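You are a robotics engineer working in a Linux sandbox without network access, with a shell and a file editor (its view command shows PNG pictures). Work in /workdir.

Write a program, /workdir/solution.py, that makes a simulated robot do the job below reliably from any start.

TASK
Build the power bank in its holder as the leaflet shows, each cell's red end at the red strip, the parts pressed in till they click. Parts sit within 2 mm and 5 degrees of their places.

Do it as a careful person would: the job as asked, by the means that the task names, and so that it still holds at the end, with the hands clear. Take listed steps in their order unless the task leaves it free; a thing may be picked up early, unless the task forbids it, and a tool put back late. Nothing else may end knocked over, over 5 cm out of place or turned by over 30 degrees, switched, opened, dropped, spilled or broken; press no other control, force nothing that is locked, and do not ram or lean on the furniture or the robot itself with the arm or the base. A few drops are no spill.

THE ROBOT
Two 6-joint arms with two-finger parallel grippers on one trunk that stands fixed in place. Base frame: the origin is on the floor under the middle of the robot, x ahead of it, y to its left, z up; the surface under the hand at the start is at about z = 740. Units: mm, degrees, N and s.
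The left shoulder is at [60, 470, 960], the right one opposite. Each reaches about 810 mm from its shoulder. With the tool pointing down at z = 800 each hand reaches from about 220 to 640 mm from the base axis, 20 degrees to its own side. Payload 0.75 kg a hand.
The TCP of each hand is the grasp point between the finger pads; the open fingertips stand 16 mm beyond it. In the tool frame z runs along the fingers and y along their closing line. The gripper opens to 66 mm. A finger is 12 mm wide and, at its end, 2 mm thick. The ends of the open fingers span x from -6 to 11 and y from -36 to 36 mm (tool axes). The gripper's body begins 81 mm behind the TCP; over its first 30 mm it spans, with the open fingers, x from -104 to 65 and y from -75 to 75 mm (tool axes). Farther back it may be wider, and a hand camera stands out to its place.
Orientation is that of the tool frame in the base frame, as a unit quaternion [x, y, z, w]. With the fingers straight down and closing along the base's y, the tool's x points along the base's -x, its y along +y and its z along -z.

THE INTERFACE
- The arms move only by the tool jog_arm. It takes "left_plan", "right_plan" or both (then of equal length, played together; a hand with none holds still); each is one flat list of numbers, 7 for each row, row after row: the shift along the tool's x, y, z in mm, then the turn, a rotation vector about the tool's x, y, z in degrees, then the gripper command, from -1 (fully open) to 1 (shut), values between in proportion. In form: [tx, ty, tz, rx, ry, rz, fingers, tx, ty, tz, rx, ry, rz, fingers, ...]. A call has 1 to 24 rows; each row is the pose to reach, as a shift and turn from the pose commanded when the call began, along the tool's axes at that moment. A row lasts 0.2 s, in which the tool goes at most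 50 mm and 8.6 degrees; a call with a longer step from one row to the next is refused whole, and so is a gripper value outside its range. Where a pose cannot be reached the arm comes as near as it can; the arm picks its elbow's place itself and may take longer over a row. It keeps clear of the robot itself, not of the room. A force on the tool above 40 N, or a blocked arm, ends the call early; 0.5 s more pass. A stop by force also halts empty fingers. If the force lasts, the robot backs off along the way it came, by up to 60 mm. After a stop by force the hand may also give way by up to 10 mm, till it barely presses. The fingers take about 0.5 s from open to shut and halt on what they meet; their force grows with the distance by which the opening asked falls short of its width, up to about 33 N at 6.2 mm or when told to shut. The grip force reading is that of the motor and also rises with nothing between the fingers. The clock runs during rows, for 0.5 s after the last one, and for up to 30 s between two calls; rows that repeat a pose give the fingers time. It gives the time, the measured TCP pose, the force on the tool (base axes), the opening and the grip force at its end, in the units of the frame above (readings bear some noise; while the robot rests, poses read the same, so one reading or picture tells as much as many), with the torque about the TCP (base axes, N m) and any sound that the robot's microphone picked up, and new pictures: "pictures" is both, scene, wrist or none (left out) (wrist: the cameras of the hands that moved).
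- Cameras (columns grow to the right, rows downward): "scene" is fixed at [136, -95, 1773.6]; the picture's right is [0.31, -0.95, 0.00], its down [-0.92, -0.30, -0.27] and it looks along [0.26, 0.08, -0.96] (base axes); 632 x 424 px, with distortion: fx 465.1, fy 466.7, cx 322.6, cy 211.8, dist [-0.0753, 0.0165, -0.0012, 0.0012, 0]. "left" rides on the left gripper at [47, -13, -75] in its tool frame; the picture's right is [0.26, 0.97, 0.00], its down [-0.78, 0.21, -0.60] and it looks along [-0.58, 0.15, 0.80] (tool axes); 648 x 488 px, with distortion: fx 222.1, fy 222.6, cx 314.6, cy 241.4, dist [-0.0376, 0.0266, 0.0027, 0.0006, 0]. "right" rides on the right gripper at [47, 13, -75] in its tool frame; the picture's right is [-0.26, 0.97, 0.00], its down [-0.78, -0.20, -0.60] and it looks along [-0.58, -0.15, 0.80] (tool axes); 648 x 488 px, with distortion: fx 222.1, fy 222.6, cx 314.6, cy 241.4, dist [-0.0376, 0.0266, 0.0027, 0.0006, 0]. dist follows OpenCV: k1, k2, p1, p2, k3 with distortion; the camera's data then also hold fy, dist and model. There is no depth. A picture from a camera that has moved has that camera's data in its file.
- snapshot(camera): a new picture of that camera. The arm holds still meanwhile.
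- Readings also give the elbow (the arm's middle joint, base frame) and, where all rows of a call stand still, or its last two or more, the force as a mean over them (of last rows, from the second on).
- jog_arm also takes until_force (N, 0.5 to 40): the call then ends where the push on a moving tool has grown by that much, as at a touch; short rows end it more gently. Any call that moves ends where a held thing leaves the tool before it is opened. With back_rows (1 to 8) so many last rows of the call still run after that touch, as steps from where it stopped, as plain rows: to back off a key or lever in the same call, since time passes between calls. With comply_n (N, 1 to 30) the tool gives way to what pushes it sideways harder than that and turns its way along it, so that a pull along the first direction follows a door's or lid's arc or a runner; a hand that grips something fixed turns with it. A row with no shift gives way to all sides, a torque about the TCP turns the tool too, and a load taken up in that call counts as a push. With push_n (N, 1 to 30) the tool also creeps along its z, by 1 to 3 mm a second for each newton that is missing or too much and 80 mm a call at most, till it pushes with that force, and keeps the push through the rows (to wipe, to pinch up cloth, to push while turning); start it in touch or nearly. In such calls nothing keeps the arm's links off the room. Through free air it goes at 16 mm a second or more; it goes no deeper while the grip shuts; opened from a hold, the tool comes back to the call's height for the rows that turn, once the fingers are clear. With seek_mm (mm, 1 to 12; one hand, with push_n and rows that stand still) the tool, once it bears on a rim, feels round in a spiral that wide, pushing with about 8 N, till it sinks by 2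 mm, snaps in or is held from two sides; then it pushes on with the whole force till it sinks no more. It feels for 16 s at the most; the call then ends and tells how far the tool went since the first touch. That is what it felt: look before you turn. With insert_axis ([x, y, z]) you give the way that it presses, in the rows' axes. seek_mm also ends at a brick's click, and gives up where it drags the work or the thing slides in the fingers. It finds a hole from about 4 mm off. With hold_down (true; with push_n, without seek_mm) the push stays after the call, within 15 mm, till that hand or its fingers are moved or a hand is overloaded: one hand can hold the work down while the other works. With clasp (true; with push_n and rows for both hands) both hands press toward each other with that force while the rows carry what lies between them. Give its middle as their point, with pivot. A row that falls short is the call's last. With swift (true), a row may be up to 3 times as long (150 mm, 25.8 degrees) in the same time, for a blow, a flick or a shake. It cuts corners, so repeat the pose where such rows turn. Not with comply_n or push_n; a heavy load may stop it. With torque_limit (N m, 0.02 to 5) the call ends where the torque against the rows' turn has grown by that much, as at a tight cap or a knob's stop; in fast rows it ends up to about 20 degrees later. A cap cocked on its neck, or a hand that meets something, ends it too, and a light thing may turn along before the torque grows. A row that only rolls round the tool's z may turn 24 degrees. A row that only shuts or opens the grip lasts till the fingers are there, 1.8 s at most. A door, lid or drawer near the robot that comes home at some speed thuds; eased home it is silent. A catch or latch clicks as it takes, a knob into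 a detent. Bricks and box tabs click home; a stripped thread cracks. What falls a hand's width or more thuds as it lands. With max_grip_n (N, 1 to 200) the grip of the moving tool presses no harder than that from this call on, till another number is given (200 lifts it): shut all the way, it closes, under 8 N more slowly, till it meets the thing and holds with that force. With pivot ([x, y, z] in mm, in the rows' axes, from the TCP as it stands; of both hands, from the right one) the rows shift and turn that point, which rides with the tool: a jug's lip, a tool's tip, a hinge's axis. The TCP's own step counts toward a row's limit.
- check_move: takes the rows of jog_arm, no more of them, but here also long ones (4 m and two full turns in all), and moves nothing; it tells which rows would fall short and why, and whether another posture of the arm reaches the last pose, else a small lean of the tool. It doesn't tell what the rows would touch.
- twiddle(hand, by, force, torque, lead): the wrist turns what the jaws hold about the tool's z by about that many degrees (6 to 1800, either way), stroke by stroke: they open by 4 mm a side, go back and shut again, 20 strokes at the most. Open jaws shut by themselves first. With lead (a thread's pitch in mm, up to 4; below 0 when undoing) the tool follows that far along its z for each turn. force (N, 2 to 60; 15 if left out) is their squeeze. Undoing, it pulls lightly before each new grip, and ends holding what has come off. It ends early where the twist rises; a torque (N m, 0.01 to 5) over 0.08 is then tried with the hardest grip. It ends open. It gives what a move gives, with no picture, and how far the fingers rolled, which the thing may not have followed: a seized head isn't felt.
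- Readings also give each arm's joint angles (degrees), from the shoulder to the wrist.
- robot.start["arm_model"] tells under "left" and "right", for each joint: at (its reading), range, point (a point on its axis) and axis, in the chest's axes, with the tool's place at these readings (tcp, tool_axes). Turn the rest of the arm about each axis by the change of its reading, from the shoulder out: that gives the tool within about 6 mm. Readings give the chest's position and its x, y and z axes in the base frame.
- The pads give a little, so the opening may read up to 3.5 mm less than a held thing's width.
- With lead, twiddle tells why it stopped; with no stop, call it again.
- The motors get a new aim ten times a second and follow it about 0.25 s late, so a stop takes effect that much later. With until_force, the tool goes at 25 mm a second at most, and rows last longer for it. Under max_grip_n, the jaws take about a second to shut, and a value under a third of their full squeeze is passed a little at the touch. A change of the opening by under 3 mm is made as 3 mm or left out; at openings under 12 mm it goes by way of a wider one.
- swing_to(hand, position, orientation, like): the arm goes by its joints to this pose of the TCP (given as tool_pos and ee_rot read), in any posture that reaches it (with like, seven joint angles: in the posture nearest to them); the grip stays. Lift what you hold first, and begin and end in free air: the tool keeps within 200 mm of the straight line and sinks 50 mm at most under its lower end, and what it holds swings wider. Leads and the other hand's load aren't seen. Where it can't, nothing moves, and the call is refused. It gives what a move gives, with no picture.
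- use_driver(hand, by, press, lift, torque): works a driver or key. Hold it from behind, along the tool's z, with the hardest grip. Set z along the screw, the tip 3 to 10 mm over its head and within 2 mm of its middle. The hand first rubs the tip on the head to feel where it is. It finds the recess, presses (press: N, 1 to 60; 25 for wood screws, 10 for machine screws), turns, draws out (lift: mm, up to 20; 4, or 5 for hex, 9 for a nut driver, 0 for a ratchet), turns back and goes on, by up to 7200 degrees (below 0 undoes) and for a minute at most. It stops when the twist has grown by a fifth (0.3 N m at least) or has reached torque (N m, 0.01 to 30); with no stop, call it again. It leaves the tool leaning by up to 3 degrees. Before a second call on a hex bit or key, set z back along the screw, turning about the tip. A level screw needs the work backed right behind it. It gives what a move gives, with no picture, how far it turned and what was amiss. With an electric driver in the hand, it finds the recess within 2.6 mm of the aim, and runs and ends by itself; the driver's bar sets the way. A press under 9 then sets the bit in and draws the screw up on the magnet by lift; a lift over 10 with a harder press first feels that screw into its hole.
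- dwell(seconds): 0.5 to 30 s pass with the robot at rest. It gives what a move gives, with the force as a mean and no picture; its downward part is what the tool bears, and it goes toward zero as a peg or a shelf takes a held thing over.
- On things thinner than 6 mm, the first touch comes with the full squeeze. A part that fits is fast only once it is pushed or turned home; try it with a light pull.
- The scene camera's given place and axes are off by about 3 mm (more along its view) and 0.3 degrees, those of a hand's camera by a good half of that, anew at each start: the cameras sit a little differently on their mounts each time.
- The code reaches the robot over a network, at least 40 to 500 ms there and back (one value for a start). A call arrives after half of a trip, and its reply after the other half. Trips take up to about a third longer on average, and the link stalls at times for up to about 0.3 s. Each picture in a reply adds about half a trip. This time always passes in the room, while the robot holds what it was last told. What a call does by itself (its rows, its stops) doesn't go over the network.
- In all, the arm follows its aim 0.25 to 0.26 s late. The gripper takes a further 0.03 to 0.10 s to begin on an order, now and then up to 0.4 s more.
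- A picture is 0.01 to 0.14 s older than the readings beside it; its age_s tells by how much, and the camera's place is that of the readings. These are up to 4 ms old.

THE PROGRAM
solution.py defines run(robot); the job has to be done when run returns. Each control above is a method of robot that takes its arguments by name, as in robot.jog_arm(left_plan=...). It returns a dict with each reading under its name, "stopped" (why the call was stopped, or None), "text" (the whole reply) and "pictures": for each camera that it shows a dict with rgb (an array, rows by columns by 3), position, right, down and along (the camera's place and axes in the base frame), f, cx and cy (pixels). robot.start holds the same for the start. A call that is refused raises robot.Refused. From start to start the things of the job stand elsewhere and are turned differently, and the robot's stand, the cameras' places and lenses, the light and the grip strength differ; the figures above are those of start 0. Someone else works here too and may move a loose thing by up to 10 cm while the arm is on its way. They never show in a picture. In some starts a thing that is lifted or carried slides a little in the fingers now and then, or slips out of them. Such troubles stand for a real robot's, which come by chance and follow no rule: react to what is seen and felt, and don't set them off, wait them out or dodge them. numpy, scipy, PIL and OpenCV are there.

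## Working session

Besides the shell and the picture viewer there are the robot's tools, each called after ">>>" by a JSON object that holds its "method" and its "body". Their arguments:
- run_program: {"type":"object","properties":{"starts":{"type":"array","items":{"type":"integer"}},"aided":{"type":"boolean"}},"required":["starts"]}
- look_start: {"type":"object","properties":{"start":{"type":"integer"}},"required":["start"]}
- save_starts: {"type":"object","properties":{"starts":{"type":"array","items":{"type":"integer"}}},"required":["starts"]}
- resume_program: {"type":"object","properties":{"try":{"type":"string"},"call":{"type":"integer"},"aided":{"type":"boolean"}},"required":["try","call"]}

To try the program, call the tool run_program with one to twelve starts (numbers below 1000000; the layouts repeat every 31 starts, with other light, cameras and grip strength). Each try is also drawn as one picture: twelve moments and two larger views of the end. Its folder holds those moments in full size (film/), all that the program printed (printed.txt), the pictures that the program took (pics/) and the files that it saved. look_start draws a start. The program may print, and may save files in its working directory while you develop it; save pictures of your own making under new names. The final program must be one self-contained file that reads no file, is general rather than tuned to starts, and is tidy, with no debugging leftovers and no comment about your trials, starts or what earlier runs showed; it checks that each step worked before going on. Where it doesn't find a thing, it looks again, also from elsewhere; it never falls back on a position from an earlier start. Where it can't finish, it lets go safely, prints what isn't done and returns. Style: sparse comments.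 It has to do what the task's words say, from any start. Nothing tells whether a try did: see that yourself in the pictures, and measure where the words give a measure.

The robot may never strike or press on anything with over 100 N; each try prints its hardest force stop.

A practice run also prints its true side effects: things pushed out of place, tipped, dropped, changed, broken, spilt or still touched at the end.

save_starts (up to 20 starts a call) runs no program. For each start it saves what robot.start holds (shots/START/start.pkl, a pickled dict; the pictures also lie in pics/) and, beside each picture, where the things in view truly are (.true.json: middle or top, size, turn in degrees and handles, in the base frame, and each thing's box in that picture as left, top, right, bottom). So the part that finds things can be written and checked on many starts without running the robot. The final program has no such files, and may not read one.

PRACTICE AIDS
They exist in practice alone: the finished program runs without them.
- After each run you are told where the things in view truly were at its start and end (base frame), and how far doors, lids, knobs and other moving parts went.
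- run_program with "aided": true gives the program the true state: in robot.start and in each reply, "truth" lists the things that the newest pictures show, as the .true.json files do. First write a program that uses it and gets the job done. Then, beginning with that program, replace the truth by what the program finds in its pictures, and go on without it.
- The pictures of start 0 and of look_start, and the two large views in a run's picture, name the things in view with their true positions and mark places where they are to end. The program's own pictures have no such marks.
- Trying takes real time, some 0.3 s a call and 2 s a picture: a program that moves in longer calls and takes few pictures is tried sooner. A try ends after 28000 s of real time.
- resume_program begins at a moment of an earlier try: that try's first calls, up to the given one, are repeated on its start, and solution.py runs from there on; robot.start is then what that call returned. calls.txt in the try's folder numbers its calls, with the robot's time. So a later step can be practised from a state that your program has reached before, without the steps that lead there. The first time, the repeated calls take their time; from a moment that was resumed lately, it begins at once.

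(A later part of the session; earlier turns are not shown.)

```bash
cd /workdir; cat src/h_hands.py
```

```text
# ---------------------------------------------------------------- taking and leaving parts

FORCES = (10, 18, 25, 31, 37)
DITHERS = np.array([(0, 0, 0), (0, 0, 0), (0.7, 0, 0), (-0.7, 0, 0), (0, 0.7, 0), (0, -0.7, 0)])
PRESSED_FROM_ABOVE = {'cell': (8, [(x, 0, 8.1) for x in (0, -12, 12)]), 'charger': (0, [(0, y, 3.5) for y in (3, 6, 1)])}


def hover(arm, T, height):
    """Joint angles above a pose, drawn in toward the shoulder where the arm would be too straight."""
    inward = unit((arm.shoulder - T[:3, 3]) * (1, 1, 0))
    q = arm.joints_for(np.array([shifted(T, Z * height + inward * d) for d in range(0, 60, 3)]))
    return q[(strain(q) + np.arange(len(q)) * 0.5).argmin()]


def glide(arm, T, pictures='none', step=5, free=True):
    return move({arm: arm.line(T, step)}, pictures, free)


def rise(arm, height, pictures='none'):
    """Straight up out of the work, then on to a height."""
    path = np.vstack([arm.line(shifted(arm.tool, Z * min(height, 18)), 5), hover(arm, arm.tool, height)])
    return move({arm: path}, pictures, free=False)


def settle_at(arm, T, within=0.6, tries=3):
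    for _ in range(tries):
        if norm(arm.tip - apply(T, TIP)) > within:
            move({arm: arm.joints_for(T)})


def squeeze(arm, grip, pictures='none'):
    arm.grip = grip
    return send({arm: [arm.aim] * 3}, pictures)


def let_go(arm, room=8):
    part = arm.held
    part.T, arm.held = arm.tool @ arm.hold, None
    squeeze(arm, arm.width + room)
    if arm.opening < min(arm.grip, OPEN) - 1:  # wedged between its neighbours, the fingers would take those along
        squeeze(arm, (arm.width + arm.opening) / 2)


def in_hand(bench, arm, loose):
    """How a held part may shift. Its own hand sees a thin one only edge-on, and cannot tell a small one's distance or turn."""
    axes, kind = arm.tool[:3, :3].T, arm.held.kind
    if kind.small and loose < 3:
        across = unit(np.cross(axes[1], arm.tip - arm.camera_at(arm.q)[:3, 3]))
        return freedom([arm.held], arm.tip, [1.5 * loose * across, 0.2 * axes[1]], 0)
    loose = 0.05 if kind.thin and not bench.witness else loose
    return freedom([arm.held], arm.tip, axes * [[1.5 * loose], [0.2], [1.5 * loose]], axes * [[0.7], [3 * loose], [0.7]])


def gripped(arm):
    return max(arm.width - 4, 0.35) < arm.opening < arm.width + 2.5


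def check_grip(arm):
    if not gripped(arm):
        raise Setback(f'the {arm.held.name} is not in the fingers as it should be')


def views_for(bench, arm):
    """The hand's view and that of the other hand if it watches, with the freedom of the latter."""
    views = [bench.view(a) for a in (arm, bench.witness) if a]
    return views, [freedom([v], arm.tip, 0.4, 0.15) for v in views[1:]]


def find_hold(bench, arm, loose=1.0):
    """Fits the held part in the pictures."""
    check_grip(arm)
    (views, freedoms), part = views_for(bench, arm), arm.held
    for size, reaches in ((loose, (10 * len(views), 5, 3)), (3, (30, 10, 5, 3))):
        bodies = bench.scene([part])
        Fit([(view, bodies) for view in views], [in_hand(bench, arm, size)] + freedoms, reaches)
        if share(part) > 0.35:
            arm.hold = inv(arm.tool) @ part.T
            return
    raise Setback(f'the {part.name} is not seen in the fingers')


def take_bearing(bench, arm, marks, size=1.0):
    """Fits the given things and the held part in the pictures, and corrects the arm's pose by them."""
    (views, freedoms), held = views_for(bench, arm), [arm.held] if arm.held else []
    view, camera, places, bodies = views[0], views[0].T, [b.T for b in marks], bench.scene(marks + held)
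    freedoms += [freedom([view] + view.fingers + held, arm.tip, size, size / 3)] + [in_hand(bench, arm, 0.4) for _ in held]
    freedoms += [freedom([b], b.middle, 0.5 if b is bench.holder else 0.25, (0, 0, 0.3)) for b in marks[1:]]
    Fit([(v, bodies) for v in views], freedoms, (20, 8, 3) if size > 2 else (9, 5, 3))
    for body, T in zip(marks, places):
        body.T = T
    if sum(b.support for b in marks) < max(100, 0.25 * sum(b.seen for b in marks)):
        return False
    if held and share(arm.held) > 0.3:
        arm.hold = inv(view.T @ inv(camera) @ arm.tool) @ arm.held.T
    arm.local = view.T @ inv(camera) @ arm.local
    return True


def post_witness(bench, arm, place, marks):
    """Sends the other hand to watch a long part from the side as it goes in."""
    other, target = bench.other(arm), place[:3, 3] + Z * 15
    away = unit((target - other.shoulder) * (1, 1, 0))
    across = unit(np.cross(place[:3, 0], Z))
    busy = bench.loaded(arm, arm.tool) + bench.loaded(arm, place @ inv(arm.hold))
    _, q = bench.viewpoint(other, target, 200, across * np.sign(across @ away) + 0.4 * away - Z * 1.1, busy)
    if q is not None:
        bench.travel(other, q, 'wrist')
        if take_bearing(bench, other, marks, 3):
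            bench.witness = other


def pick(bench, part, step, giver=None):
    arm, views = step.arm, []
    part.T = part.kind.likes(giver.tool @ giver.hold if giver else part.T, step.T)
    others, goal = bench.things(part), leaned(part.T @ step.grip, step.lean)
    up = -goal[:3, 2] if giver else Z
    aside = goal[:3, :2] @ (-22, -24 * arm.sign) * (1, 1, 0)
    arm.grip = min(step.width + 24, OPEN)
    bench.travel(arm, hover(arm, shifted(goal, aside), 42), 'wrist')
    for size, height in ((4, 18), (1.5, 5)):
        views.append(bench.view(arm))
        views[-1].cover(others)
        refine(part, views, others, size, (20, 8, 3) if size > 2 else (10, 5, 3), True)
        goal = leaned(part.T @ step.grip, step.lean)
        if part.score < 0.4 or not np.isfinite(strain(arm.joints_for(goal))):
            raise Setback(f'the {part.name} is not where it was')
        arm.grip = step.width + 9
        glide(arm, shifted(goal, up * height), 'wrist' if size > 2 else 'none')
    settle_at(arm, shifted(goal, up * height), 1.2, 1)
    deep = shifted(goal, -Z) if giver else goal
    glide(arm, deep, step=3)
    settle_at(arm, deep, 0.9, 2)
    off = inv(arm.tool) @ goal
    off = shifted(turned(np.eye(4), Y * turn_of(off), TIP), (apply(off, TIP) - TIP) * (1, 0, 1))
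    arm.held, arm.hold, arm.width = part, off @ inv(step.grip), step.width
    squeeze(arm, 0)
    if part.name == 'torch' and (arm.opening > 9.9) != (step.width > 11):  # its sides differ too little for the camera
        arm.hold, arm.width = arm.hold @ flat(0, 0, 0, 90), 22 - step.width
    check_grip(arm)
    if giver:
        let_go(giver, 14)
        glide(giver, giver.tool @ pose(-Z * 45), step=10, free=False)
        bench.park(giver)
    rise(arm, 5 if giver else 35, 'wrist')
    find_hold(bench, arm)


def hand_over(bench, part, step):
    bench.travel(step.arm, step.T @ inv(step.arm.hold))
    check_grip(step.arm)
    pick(bench, part, step.taker, step.arm)


def rest(bench, part, step):
    """Puts the held part down on the lid, to take it anew."""
    arm = step.arm
    bench.travel(arm, hover(arm, step.T @ inv(arm.hold), 15), 'wrist')
    check_grip(arm)
    if not take_bearing(bench, arm, [bench.named('lid')], 3):
        bench.parts.remove(bench.named('lid'))
        raise Setback('the lid is not where it was')
    glide(arm, shifted(step.T, Z * 4) @ inv(arm.hold))
    glide(arm, shifted(step.T, -Z * 0.8) @ inv(arm.hold), step=2, free=False)
    let_go(arm, 10)
    part.T = resting(part.shape, part.T, apply(step.T, part.shape.points)[:, 2].min())
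    rise(arm, 35)


def set_down(bench, arm):
    """Puts the held part on a free spot of the table, as it is held."""
    part, around = arm.held, bench.obstacles()
    spots = [shifted(turned(arm.tool, Z * yaw, arm.tip), (x, y, 0) - arm.tip)
             for x in range(300, 500, 30) for y in range(-240, 241, 30) for yaw in (0, -30, 30)]
    spots = [shifted(T, Z * (TABLE + 0.5 - lowest(bench.loaded(arm, T)))) for T in spots]
    for T in sorted(spots, key=lambda T: strain(arm.joints_for(T))):
        if clearance(bench.loaded(arm, T), around, 26) > 25:
            bench.travel(arm, hover(arm, T, 20))
            glide(arm, T, step=3, free=False)
            let_go(arm, 14)
            return rise(arm, 40)
    raise Setback('no spot is free')


def load(arm, forces, pictures='none'):
    """Bears down with the tips, which are in touch, by steps of force till something clicks; then eases off again."""
    start, lead, low = arm.aim, arm.give(arm.q, -Z), 0
    try:
        for force in forces:
            if not arm.clicked:
                send({arm: start + np.outer(np.linspace(low, force, 4)[1:], lead)}, pictures)
                low = force
        if low:
            send({arm: start + np.outer((low / 2, 0), lead)})
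    except Setback:
        pass


def pressing(bench, points):
    """The arm that reaches some points best with shut fingers, and its pose at the first of them."""
    def cost(option):
        arm, T = option
        return max(strain(arm.joints_for(shifted(T, p - points[0]))) for p in points) + \
            (angle_between(T[:3, 2], -Z) / 20) ** 2 + 0.5 * (arm.q[1] < 0)
    arm, T = min(((arm, pointed(arm, points[0], tilt)) for arm in bench.arms for tilt in range(0, 52, 4)), key=cost)
    arm.grip = 0
    return arm, T


def touch(bench, arm, T, marks):
    """Sets the fingers' ends on the surface at the tips of a pose."""
    T = shifted(T, Z * (5 * abs(T[2, 0]) + 2 * abs(T[2, 1])))
    if gap(arm.tool, T)[0] > 35:
        bench.park(bench.other(arm))
        bench.travel(arm, shifted(T, Z * 10), 'wrist')
    else:
        glide(arm, shifted(T, Z * 8), 'wrist')
    if not take_bearing(bench, arm, marks, 2.5):
        raise Setback('the work is not seen')
    glide(arm, shifted(T, Z * 4), step=2)
    settle_at(arm, shifted(T, Z * 4), 0.8)
    glide(arm, shifted(T, -Z * 2), step=2, free=False)
    return T


def press(bench, arm, T, marks):
    """Presses on a part that lies in its place; true if it clicks."""
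    arm.clicked = False
    touch(bench, arm, T, marks)
    load(arm, FORCES)
    rise(arm, 20)
    return arm.clicked


def line_up(bench, arm, marks, T):
    """Brings the held part to a pose by what the camera shows."""
    for _ in range(2):
        check_grip(arm)
        take_bearing(bench, arm, marks)
        goal = T @ inv(arm.hold)
        if norm((arm.tip - apply(goal, TIP)) * (1, 1, 0.3)) < 0.8 and gap(arm.tool, goal)[1] < 1:
            return
        glide(arm, goal, step=3)
        settle_at(arm, goal, 0.7, 2)


def offset_in_touch(bench, arm, marks, place):
    """How far the held part's middle and its ends are from their places; since it touches, it cannot be lower than those."""
    check_grip(arm)
    take_bearing(bench, arm, marks)
    T, shape = arm.tool @ arm.hold, arm.held.shape
    ray = apply(T, shape.middle) - arm.camera_at(arm.q)[:3, 3]
    T = shifted(T, ray / ray[2] * np.clip(place[2, 3] - T[2, 3], 0, 4))
    arm.hold = inv(arm.tool) @ T
    points = np.outer((0, -1, 1), X * shape.high[0])
    return apply(T, points) - apply(place, points)


def way_in(part, place, drop, outward):
    """The poses through which a part goes into its place, from just above it."""
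    entry = part.kind.entry
    if part.name == 'cell':  # the red end first, and against its strip
        stops = (-3.5, 8, entry + 8), (-3.5, 8, entry + 0.5), (2, 8, entry + 0.5), (2, 4, entry - 5), (0, 2, drop)
        return [shifted(nosed(place, angle), (x, 0, z)) for x, angle, z in stops]
    if 'strip' in part.name:  # down on the ribs, and along them to the wall
        stops = (-1.2, entry + 2.5), (-1.2, entry - 2.5), (2, entry - 3.5), (1.5, entry - 6), (0.5, drop - 1)
        return [shifted(place, (outward * x, 0.7, z)) for x, z in stops]
    stops = [entry + 2.5, entry - 3] + [drop - 1] * part.kind.thin
    return [shifted(place, Z * z) for z in stops]


def follow(arm, poses, pictures='none'):
    """Takes the held part slowly through poses."""
    tools = [arm.tool] + [T @ inv(arm.hold) for T in poses]
    move({arm: np.vstack([arm.line(B, 2, A) for A, B in zip(tools, tools[1:])])}, pictures, free=False)


def lower(bench, arm, marks, place, drop):
    """Lowers the held part into its place, and presses a small one home; false if that does not work."""
    part, kind, pressed = arm.held, arm.held.kind, 0
    way = way_in(part, place, drop, np.sign(place[0, 3] - bench.shell.T[0, 3]))
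    glide(arm, shifted(way[0], Z * 5) @ inv(arm.hold), 'wrist')
    for dither in DITHERS:
        line_up(bench, arm, marks, shifted(way[0], dither))
        follow(arm, [shifted(T, dither) for T in way[1:]])
        load(arm, [5] * (part.name != 'cell'))
        off = offset_in_touch(bench, arm, marks, place)
        if arm.clicked or norm(off[0, :2]) < 2 and off[0, 2] < drop + 3.5 and off[:, 2].max() < max(drop + 5, kind.entry - 4):
            load(arm, FORCES if kind.small else FORCES[:kind.thin])
            pressed += 1
            if arm.clicked or not kind.small:
                return True
        glide(arm, shifted(arm.tool, Z * (kind.entry + 4 - off[:, 2].min())), 'wrist', 3, False)
        if pressed == 3:
            break
    if part.name == 'button' and pressed == 3:  # its ends look alike, but only one of them fits
        arm.hold, part.symmetries = arm.hold @ (kind.symmetries[1] if (arm.tool @ arm.hold)[2, 2] > 0 else UPRIGHT), kind.symmetries[::2]
    else:
        part.failures += 1 + kind.small
    return False


def seat(bench, part, step):
    arm, kind, marks, hold = step.arm, part.kind, bench.landmarks(part), step.arm.hold
    bench.travel(arm, hover(arm, step.T @ inv(hold), kind.entry + 22), 'wrist')
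    find_hold(bench, arm)
    if not take_bearing(bench, arm, marks, 3):
        raise Setback('the shell is not seen')
    if kind.thin:
        post_witness(bench, arm, step.T, marks)
        find_hold(bench, arm)
    place = nosed(kind.likes(step.T, step.T @ inv(hold) @ arm.hold), -kind.nose / 2)
    drop = drop_for(bench, part, place @ inv(arm.hold), arm.width, 3) if kind.entry > 5 else 0
    if drop is None or not np.isfinite(strain(arm.joints_for(place @ inv(arm.hold)))) or gap(hold, arm.hold)[1] > 12:
        raise Setback(f'the {part.name} has shifted in the fingers')
    arm.clicked = False
    if not lower(bench, arm, marks, place, drop):
        raise Setback(f'the {part.name} does not go in')
    let_go(arm, 8 if kind.thin else 4)
    rise(arm, 20)
    arm.swing(arm.aim)
    if part.name in PRESSED_FROM_ABOVE and not arm.clicked:
        arm.grip, points = PRESSED_FROM_ABOVE[part.name]
        if not any(press(bench, arm, shifted(arm.tool, place[:3, 3] + point - arm.tip), marks) for point in points):
            raise Setback(f'the {part.name} does not click')
    rise(arm, 30)
    part.T = place
    if kind.thin:
        confirm(bench, part, marks)
    part.seated = True


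def confirm(bench, part, marks):
    """Makes sure by a look that a part which does not click stands in its place."""
    place, across = part.T, part.T[:3, 1]
    view = bench.look(part.middle, 130, across * np.sign(across @ (part.middle - bench.shell.middle)) - 1.2 * Z)
    Fit([(view, bench.scene(marks + [part]))], [freedom([view], part.middle, 3, 1), freedom([part], part.middle, 1.5, 1.5)], (20, 8, 3))
    if share(part) < 0.4 or gap(part.T, place)[0] > 2 or gap(part.T, place)[1] > 6:
        raise Setback(f'the {part.name} is not in its place')
    part.T = place
```

```bash
cd /workdir; cat src/d_arm.py src/g_plan.py src/j_job.py
```

```text
# ---------------------------------------------------------------- the arms

UPPER, KINK, FORE, HAND = 305.85, 11.227, 300.0, 199.8
MOUNTS = {'left': pose((47.08, -12.48, -75.46), turn((-31.173, -23.963, 72.406))),
          'right': pose((46.97, 12.46, -76.13), turn((-25.712, -33.354, 100.766)))}
LOWEST, HIGHEST = np.array([-120, -60, 28, -110, 10, -168]), np.array([120, 67.5, 160, 110, 118, 168])
STIFFNESS = np.array([0.75, 4.6, 3.96, 1.36, 0.65, 0.18])  # N m for each degree
PLAY = np.array([0.28, 0.78, 0.5, 0.18, 0.22, 0.35])  # degrees by which friction holds each joint back
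ERROR_SIZES = np.r_[1, 1.5, 1.5, 3, 3, 3, 1e-3, 0.15, 0.3, 0.5, 0.7, 1e-3, 1, 1, 1.5, 0.3, 0.3, 0.3]
TIP = np.array([2.75, 0, 16])
OPEN = 66.0


class Setback(Exception):
    """A step did not work and has to be tried anew."""


class GiveUp(Exception):
    """The job cannot go on."""


def spin(axis, degrees):
    c, s = np.cos(np.radians(degrees)), np.sin(np.radians(degrees))
    i, j = (axis + 1) % 3, (axis + 2) % 3
    R = np.zeros(np.shape(degrees) + (3, 3))
    R[..., axis, axis], R[..., i, i], R[..., j, j], R[..., j, i], R[..., i, j] = 1, c, c, s, -s
    return R


def linkage(shoulder, q):
    """A point on each joint's axis, the axes and the tool's pose, for one or many rows of joint angles."""
    q = np.moveaxis(np.asarray(q, float), -1, 0)
    waist = spin(2, q[0])
    elbow = shoulder + UPPER * (waist @ spin(1, q[1] + KINK))[..., 2]
    fore = waist @ spin(1, q[1] + q[2]) @ spin(2, q[3])
    wrist = elbow + FORE * fore[..., 2]
    T = np.zeros(q.shape[1:] + (4, 4))
    T[..., :3, :3] = fore @ spin(1, q[4]) @ spin(2, q[5])
    T[..., :3, 3], T[..., 3, 3] = wrist + HAND * T[..., :3, 2], 1
    points = np.stack(np.broadcast_arrays(shoulder, shoulder, elbow, wrist, wrist, wrist), -2)
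    axes = np.stack([waist[..., 2], waist[..., 1], waist[..., 1], fore[..., 2], fore[..., 1], T[..., :3, 2]], -2)
    return points, axes, T


def angles(shoulder, T):
    """The joint angles for one or many poses of the tool; beyond its reach the arm is straight."""
    w = T[..., :3, 3] - HAND * T[..., :3, 2] - shoulder
    d = norm(w)
    waist, slope = np.degrees(np.arctan2(w[..., 1], w[..., 0])), np.degrees(np.arccos(w[..., 2] / d))
    upper = slope - np.degrees(np.arccos(np.clip((UPPER ** 2 + d * d - FORE ** 2) / (2 * UPPER * d), -1, 1)))
    fore = slope + np.degrees(np.arccos(np.clip((FORE ** 2 + d * d - UPPER ** 2) / (2 * FORE * d), -1, 1)))
    M = np.swapaxes(spin(2, waist) @ spin(1, fore), -1, -2) @ T[..., :3, :3]
    wrist = np.degrees([np.arctan2(M[..., 1, 2], M[..., 0, 2]), np.arccos(np.clip(M[..., 2, 2], -1, 1)),
                        np.arctan2(M[..., 2, 1], -M[..., 2, 0])])
    return np.stack([waist, upper - KINK, fore - upper + KINK, *wrist], -1)


def weight_torques(points, axes, T):
    elbow, wrist = points[..., 2, :], points[..., 3, :]
    masses = ((0.8, (points[..., 0, :] + elbow) / 2, 1), (0.75, (elbow + wrist) / 2, 2), (1.0, T[..., :3, :] @ (15, 0, -120, 1), 5))
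    return sum((np.cross(at[..., None, :] - points, -0.0098 * kg * Z) * axes).sum(-1) * (np.arange(6) <= last)
               for kg, at, last in masses)


class Arm:
    """One arm: where it truly is, and how far its aim must lead for its soft, sticky joints to follow."""

    def __init__(self, robot, side):
        self.robot, self.side = robot, side
        self.sign = 1 if side == 'left' else -1
        self.shoulder = np.array([60, 470 * self.sign, 960.0])
        self.mount, self.error = MOUNTS[side], np.zeros(len(ERROR_SIZES))
        self.local = np.eye(4)  # what a close look adds to the calibration, good till the arm travels on
        self.play = np.c_[np.zeros(6), PLAY]
        self.play_doubt = np.tile(np.diag([0.3, 0.12]) ** 2, (6, 1, 1))
        self.clicked, self.ways, self.push = False, np.zeros(6), np.zeros(3)
        self.read(robot.start)
        self.aim, self.grip, self.gain = self.q - self.sag(self.q), OPEN, np.ones(3)
        self.held = self.hold = self.width = None

    def read(self, reply):
        self.reply, self.opening = reply, reply[self.side + '_opening']
        self.listen(reply)
        q = np.delete(np.array(reply[self.side + '_joint angles'], float), 2) * (-self.sign, 1, 1, -self.sign, 1, -self.sign)
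        points, axes, T = linkage(self.shoulder, q)
        R = Rotation.from_quat(reply[self.side + '_ee_rot']).as_matrix()
        J = np.r_[np.radians(np.cross(axes, T[:3, 3] - points).T), 1.5 * axes.T, 1.5 * np.eye(6)]
        miss = np.r_[reply[self.side + '_tool_pos'] - T[:3, 3], 1.5 * turn_of(R @ T[:3, :3].T), np.zeros(6)]
        self.q = q + np.linalg.lstsq(J, miss, rcond=None)[0]

    def listen(self, reply):
        self.clicked |= any(sound in str(reply.get('heard')) for sound in ('snap', 'click'))

    def tool_at(self, q, error=None):
        e = self.error if error is None else error
        bent = q + e[:6] + e[6:12] * weight_torques(*linkage(self.shoulder, q))
        return self.local @ linkage(self.shoulder, bent)[2] @ pose(e[12:15])

    def camera_at(self, q, error=None):
        e = self.error if error is None else error
        return self.tool_at(q, e) @ turned(self.mount, e[15:], TIP)

    def joints_for(self, T):
        q = angles(self.shoulder, inv(self.local) @ T @ pose(-self.error[12:15])) - self.error[:6]
        return q - self.error[6:12] * weight_torques(*linkage(self.shoulder, q))

    @property
    def tool(self):
        return self.tool_at(self.q)

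    @property
    def tip(self):
        return apply(self.tool, TIP)

    def sag(self, q):
        weight = (0, 0.145, 0, 0, 0.5, 0) * weight_torques(*linkage(self.shoulder, q))
        return self.play[:, 0] + (0, -0.05, 0.5, 0, 0.05, 0) + weight - self.give(q, self.push)

    def give(self, q, force, at=TIP):
        """How far the joints' aims must lead for a point of the tool to push with a force."""
        points, axes, T = linkage(self.shoulder, q)
        return (np.cross(apply(T, at)[..., None, :] - points, np.asarray(force)[..., None, :] / 1000) * axes).sum(-1) / STIFFNESS

    def leads(self, path):
        """The aims that take the joints along a path, and the way each joint goes last."""
        path = np.vstack([self.q, path])
        ways = np.clip(np.diff(path, axis=0) / 0.02, -1, 1)
        ways = np.vstack([ways[0], ways])
        return path - self.sag(path) + ways * self.play[:, 1], ways[-1]

    def learn(self, before):
        """Takes in how far each joint fell short of its aim in a free move."""
        travel, ways = np.abs(self.q - before), self.ways
        drift = 0.03 + 0.008 * min(travel[:5].sum(), 25)
        miss = self.q - self.aim - self.sag(self.q) + ways * self.play[:, 1]
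        noise = 0.09 + np.array([0, 0.03, 0.07, 0, 0.04, 0]) / np.tan(np.radians(np.clip(self.q[2] - KINK, 10, 90))) ** 2
        for j in range(6):
            P = self.play_doubt[j] = self.play_doubt[j] + np.diag([drift, drift / 10]) ** 2
            h = np.array([1, -ways[j]])
            if abs(ways[j]) == 1 and travel[j] > 0.1:
                gain = P @ h / (h @ P @ h + noise[j] ** 2)
                self.play[j] += gain * np.clip(miss[j], -1, 1)
                self.play_doubt[j] = P - np.outer(gain, h @ P)
        self.play[:, 1] = np.clip(self.play[:, 1], 0.03, 1.3)

    def line(self, T, step=10, start=None):
        """Joint angles along the straight way of the tool to a pose, slower toward the end."""
        start = self.tool if start is None else start
        far, angle = gap(start, T)
        u = np.linspace(0, 1, int(max(far / step, angle / 5)) + 3)[1:]
        return self.joints_for(np.array([blend(start, T, v) for v in 1 - (1 - u) ** 1.5]))

    def swing(self, aim):
        """Sets the aim outright, which rows cannot do."""
        T = linkage(self.shoulder, aim)[2]
        like = np.insert(aim * (-self.sign, 1, 1, -self.sign, 1, -self.sign), 2, 0)
        try:
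            reply = self.robot.swing_to(hand=self.side, position=T[:3, 3].tolist(), like=like.tolist(),
                                        orientation=Rotation.from_matrix(T[:3, :3]).as_quat().tolist())
        except self.robot.Refused:
            return send({self: aim})
        self.read(reply)
        self.aim = self.q if reply['stopped'] else aim
        return reply


def hand(T, opening, fitted=False):
    """The two fingers and the gripper's body."""
    return [Body(shape, T @ pose(Y * side * np.clip(opening, 0, OPEN) / 2), fitted) for shape, side in zip(FINGERS, SIDES)] + \
           [Body(PALM, T, False)]


def send(aims, pictures='none'):
    """Plays rows of joint aims for one arm or both, cut up so that the robot accepts them."""
    arms = list(aims)
    robot = arms[0].robot
    rows = np.stack([np.vstack([arm.aim, aims[arm]]) for arm in arms], 1)
    rows[1:] += np.maximum(KINK + 15.5 - rows[1:, :, 2:3], 0) * (0, -0.5, 1, 0, -0.5, 0)  # a straighter elbow is refused
    poses = [linkage(arm.shoulder, rows[:, k])[2] for k, arm in enumerate(arms)]
    steps = np.max([[max(np.divide(gap(A, B), (44, 7.8))) for A, B in zip(P, P[1:])] for P in poses], 0)
    steps = np.maximum(steps, np.abs(np.diff(rows, axis=0)).max((1, 2)) / 12)
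    rows = np.vstack([np.linspace(a, b, int(n) + 2)[1:] for a, b, n in zip(rows, rows[1:], steps)])
    for start in range(0, len(rows), 24):
        now, plans = rows[start:start + 24], {}
        for k, arm in enumerate(arms):
            relative = inv(linkage(arm.shoulder, arm.aim)[2]) @ linkage(arm.shoulder, now[:, k])[2]
            fingers = np.full(len(now), 1 - 2 * np.clip(arm.grip / OPEN, 0, 1))
            plans[arm.side + '_plan'] = np.c_[relative[:, :3, 3], turn_of(relative), fingers].ravel().tolist()
        try:
            reply = robot.jog_arm(**plans, pictures=pictures if start + 24 >= len(rows) else 'none')
        except robot.Refused as refusal:
            raise Setback(refusal)
        cut = reply['stopped'] or next((key for key in reply if 'out of reach' in key), None)
        for k, arm in enumerate(arms):
            arm.read(reply)
            arm.aim = arm.q if cut else now[-1, k]
        if cut:
            raise Setback(cut)
    return reply


def move(paths, pictures='none', free=True, wait=1):
    """Takes arms along their joint paths."""
    before, aims = {arm: arm.q for arm in paths}, {}
    rows = max(len(np.reshape(path, (-1, 6))) for path in paths.values()) + 1 + wait
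    for arm, path in paths.items():
        lead, arm.ways = arm.leads(np.reshape(path, (-1, 6)))
        aims[arm] = np.vstack([lead] + [lead[-1]] * (rows - len(lead)))
    reply = send(aims, pictures)
    for arm in paths if free else []:
        arm.learn(before[arm])
    return reply


# ---------------------------------------------------------------- planning how a part gets to its place

LEG = 6.0
LEANS = np.array([0, -5, 5, -10, 10, -16, 16])


class Step:
    """One arm with one grip, and the pose of the part at which it is taken or left."""

    def __init__(self, what, arm, grip, width, T, lean=0, taker=None):
        self.what, self.arm, self.grip, self.width, self.T, self.lean, self.taker = what, arm, grip, width, T, lean, taker


def nosed(T, angle):
    """A pose with its far end tipped down."""
    return turned(T, Y * angle, T[:3, 3])


def leaned(tools, angle):
    """Tool poses tipped sideways about their tips."""
    tips = apply(tools, TIP)
    R = Rotation.from_rotvec(unit(np.cross(Z, tools[..., :3, 1])).reshape(-1, 3) * angle, degrees=True).as_matrix()
    T = tools.copy()
    T[..., :3, :3] = R.reshape(tools.shape[:-2] + (3, 3)) @ tools[..., :3, :3]
    T[..., :3, 3] = tips - T[..., :3, :3] @ TIP
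    return T


class Planner:
    """Finds the cheapest chain of grips, with rests on the lid and handovers in the air, from a part to its place."""

    def __init__(self, bench, part, seat):
        self.bench, self.part, kind = bench, part, part.kind
        self.grips, self.widths, own = kind.grips, kind.widths, kind.costs
        self.bearer = next((arm for arm in bench.arms if arm.held is part), None)
        if self.bearer:
            self.grips, self.widths, own = np.r_[self.grips, [inv(self.bearer.hold)]], np.r_[self.widths, self.bearer.width], np.r_[own, 0]
        lid = bench.named('lid')
        yaws = range(0, 360, 20)
        rests = [resting(part.shape, lid.T @ flat(0, y, 0, yaw) @ rest, lid.T[2, 3] + 13) for y in (-30, 15, 55) for rest in kind.rests
                 for yaw in (yaws[:1] if part.name == 'button' and rest[2, 2] > 0.5 else yaws)
                 if part.name != 'cell' or abs(np.sin(np.radians(yaw))) < 0.7]
        self.poses = np.array([part.T, nosed(seat, kind.nose / 2)] + rests)[:, None] @ part.symmetries
        floors = np.array([part.foot, TABLE] + [lid.T[2, 3] + 13] * len(rests))
        self.cost = np.stack([self.effort(arm, self.poses[:, :, None] @ self.grips, floors[:, None, None]) for arm in bench.arms], 2)
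        firsts = np.array([np.stack([self.effort(arm, leaned(self.poses[0, :, None] @ self.grips, lean), part.foot) for arm in bench.arms], 1) +
                           abs(lean) / 2.5 for lean in LEANS])
        self.cost[0], self.leans = firsts.min(0), LEANS[firsts.argmin(0)]
        self.cost[1] = 2 * self.cost[1] + np.abs(apply(self.grips, TIP)[:, 0]) / 8 + 12 * (np.abs(apply(self.grips, TIP)[:, 0]) > 18) * (part.name == 'cell')
        self.cost += own
        self.checked, self.hop = set(), np.full((2, len(own), len(own)), np.inf)
        if kind.shape.radius > 30:
            self.airs = np.array([flat(x, y, 850, yaw) for x in (370, 430) for y in (-70, 0, 70) for yaw in range(0, 360, 30)])
            self.air = np.array([self.effort(arm, self.airs[:, None] @ self.grips, TABLE) for arm in bench.arms])
            normals = np.array([turn(Y * a) @ X for a in range(-40, 41, 8)])
            spans = np.array([np.vstack([apply(b.T, b.shape.points) for b in hand(g, 20)]) for g in self.grips]) @ normals.T
            apart = (spans.min(1)[:, None] - spans.max(1)).max(2)
            hop = (self.air[0][:, :, None] + self.air[1][:, None]).min(0) + np.where(np.maximum(apart, apart.T) > 10, LEG, np.inf)
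            self.hop = np.array([hop, hop.T])

    def effort(self, arm, tools, floor):
        """The cost of each pose of the tool, as far as that can be told without looking at the things around it."""
        up = tools[..., 2, :]
        tips = np.min([up[..., :3] @ (x, 0, 16) for x in (-2.2, 7.7)], 0) + up[..., 3] - np.abs(up[..., 1]) * (self.widths / 2 + 6)
        palm = (up[..., :3] @ PALM.points.T).min(-1) + up[..., 3]
        ok = (tips > floor + 0.7) & (palm > TABLE + 16) & (up[..., 2] < -0.5)
        T, cost = tools[ok], np.full(ok.shape, np.inf)
        tilt = np.degrees(np.arccos(-T[:, 2, 2].clip(-1, 1)))
        slant = np.degrees(np.arccos(T[:, 2, :3] @ unit(arm.mount[:3, 3] - TIP)))
        cost[ok] = np.maximum(strain(arm.joints_for(T)), strain(arm.joints_for(shifted(T, Z * 15)))) + \
            (tilt / 36) ** 2 + (slant / 55) ** 2 + (T[:, 2, 1] / 0.25) ** 2 + np.maximum(TABLE + 30 - palm[ok], 0) / 8
        return cost

    def fits(self, k, s, a, g):
        """Checks a grip against the things around a pose and adds the cost of a tight fit; false if that is news."""
        if (k, s, a, g) in self.checked:
            return True
        T, around = leaned(self.poses[k, s] @ self.grips[g], self.leans[s, a, g] * (k == 0)), self.bench.obstacles(self.part)
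        if k == 1:
            drop = drop_for(self.bench, self.part, T, self.widths[g])
            extra = np.inf if drop is None else drop / (4 if self.part.name == 'cell' else 1)
        else:
            bodies = [hand(shifted(T, Z * up), self.widths[g] + 9) for up in (0, 12)]
            room = min(min(clearance(b[:2], around), clearance(b[2:], around, 10) - 4) for b in bodies)
            extra = np.inf if room < 0.5 else (6 - room) ** 2 / 6
        self.checked.add((k, s, a, g))
        self.cost[k, s, a, g] += extra
        return extra < 0.3

    def plan(self):
        """The steps to the part's place, or None."""
        while True:
            cost = self.cost.min(1)
            holding = [cost[1]]
            for _ in range(3):
                lying = (cost[2:] + holding[-1]).min((1, 2), initial=np.inf)
                rested = (cost[2:] + lying[:, None, None] + LEG).min(0, initial=np.inf)
                holding.append(np.minimum.reduce([cost[1], rested, (self.hop + holding[-1][::-1, None]).min(2)]))
            steps, uses = [], []

            def use(what, k, a, g):
                s = self.cost[k, :, a, g].argmin()
                uses.append((k, s, a, g))
                steps.append(Step(what, self.bench.arms[a], self.grips[g], self.widths[g], self.poses[k, s], self.leans[s, a, g] * (k == 0)))

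            def take(k, then):
                a, g = np.unravel_index((cost[k] + then).argmin(), then.shape)
                use('pick', k, a, g)
                return a, g
            a, g = (self.bench.arms.index(self.bearer), len(self.grips) - 1) if self.bearer else take(0, holding[-1])
            if not np.isfinite(holding[-1][a, g] + (0 if self.bearer else cost[0, a, g])):
                return None
            for then in holding[-2::-1]:
                rested = cost[2:, a, g] + (cost[2:] + then).min((1, 2), initial=np.inf) + LEG
                passed = self.hop[a, g] + then[1 - a]
                if cost[1, a, g] <= min(rested.min(initial=np.inf), passed.min()):
                    break
                if rested.min(initial=np.inf) < passed.min():
                    use('rest', rested.argmin() + 2, a, g)
                    a, g = take(rested.argmin() + 2, then)
                else:
                    h = passed.argmin()
                    T = self.airs[(self.air[a, :, g] + self.air[1 - a, :, h]).argmin()]
                    taker = Step('take', self.bench.arms[1 - a], self.grips[h], self.widths[h], T)
                    steps.append(Step('pass', self.bench.arms[a], self.grips[g], self.widths[g], T, taker=taker))
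                    a, g = 1 - a, h
            use('seat', 1, a, g)
            if all([self.fits(*u) for u in uses]):
                return steps


def drop_for(bench, part, T, width, more=0):
    """How far above its place a part has to be let go for the fingers to have room."""
    around = bench.obstacles(part)
    for drop in np.arange(0, part.kind.drop + more + 0.1, 1.0):
        bodies = hand(shifted(T, Z * drop), width + 2)
        if clearance(bodies[:2], around, 2) > 0.3 and clearance(bodies[2:], around) > 4:
            return drop
    return None


# ---------------------------------------------------------------- the job

def prepare(bench):
    for arm in bench.arms:
        arm.swing(arm.aim)
        bench.park(arm)
        bench.find_mount(arm)
    bench.find_holder()
    for arm in bench.arms:
        bench.tour(arm)
    views = bench.survey()
    bench.sight_afar(views)
    bench.take_stock(views)


def locate(bench, name):
    """The next loose part of a kind, made sure of by a close look."""
    for slant in ((0, 0), (0.6, 0), (0, 0.6), (0, -0.6), None):
        for _ in range(4):
            loose = [p for p in bench.parts if p.name == name and not p.seated]
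            if not loose:
                break
            part = min(loose, key=lambda p: norm(p.middle - bench.holder.middle) + 500 * p.failures)
            if bench.examine(part):
                return part
            bench.parts.remove(part)
            bench.look_round(part.middle)
        if slant:
            bench.take_stock(bench.survey(slant))
    raise GiveUp(f'no {name} was found')


def recover(bench):
    """Gets both hands into free air after a setback, and gives the parts that they have lost."""
    lost = []
    for arm in bench.arms:
        arm.push = np.zeros(3)
        if arm.held and (not gripped(arm) or arm.held is bench.other(arm).held and gripped(bench.other(arm))):
            part = arm.held
            let_go(arm, 14)
            lost += [part] * (part is not bench.other(arm).held)
    for arm in sorted(bench.arms, key=lambda arm: arm.held is not None):
        if arm.tip[2] < TABLE + 70:
            rise(arm, 40)
        arm.swing(arm.aim)
        if not arm.held:
            bench.park(arm)
    return lost


def put_in(bench, name, place):
    """Takes a part to its place step by step, planning anew after each, till it is seated."""
    part, amiss = None, False
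    for _ in range(40):
        try:
            if amiss:
                for part in recover(bench):
                    bench.parts.remove(part)
                    bench.look_round(part.middle * (1, 1, 0) + Z * TABLE)
                part, amiss = next((arm.held for arm in bench.arms if arm.held), None), False
            if not bench.named('lid'):
                locate(bench, 'lid')
            part = part or locate(bench, name)
            if name == 'lid':
                return close(bench, part, place)
            bearer = next((arm for arm in bench.arms if arm.held), None)
            steps = Planner(bench, part, bench.shell.T @ place).plan()
            if bearer and (steps is None or part.failures > 1):
                set_down(bench, bearer)
                part.failures, part = 0, None
            elif steps is None:
                part.failures += 1
                if part.failures > 2:
                    raise GiveUp(f'there is no way to take the {name} to its place')
                part = None
            else:
                bench.park(bench.other(steps[0].arm))
                {'pick': pick, 'rest': rest, 'pass': hand_over, 'seat': seat}[steps[0].what](bench, part, steps[0])
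                if part.seated:
                    return
        except Setback:
            amiss = True
    raise GiveUp(f'the {name} would not go in')


def withdraw(bench):
    """Leaves the hands empty and clear of the work."""
    for _ in range(3):
        try:
            recover(bench)
            for arm in bench.arms:
                if arm.held:
                    set_down(bench, arm)
                    bench.park(arm)
            return
        except Setback:
            continue


def run(robot):
    bench, left = Bench(robot), list(STEPS)
    try:
        prepare(bench)
        while left:
            put_in(bench, *left[0])
            left.pop(0)
        print('The power bank is built.')
    except (GiveUp, Setback) as trouble:
        print(f'Stopped, since {trouble}. Not put in: {", ".join(name for name, _ in left)}.')
    withdraw(bench)
```

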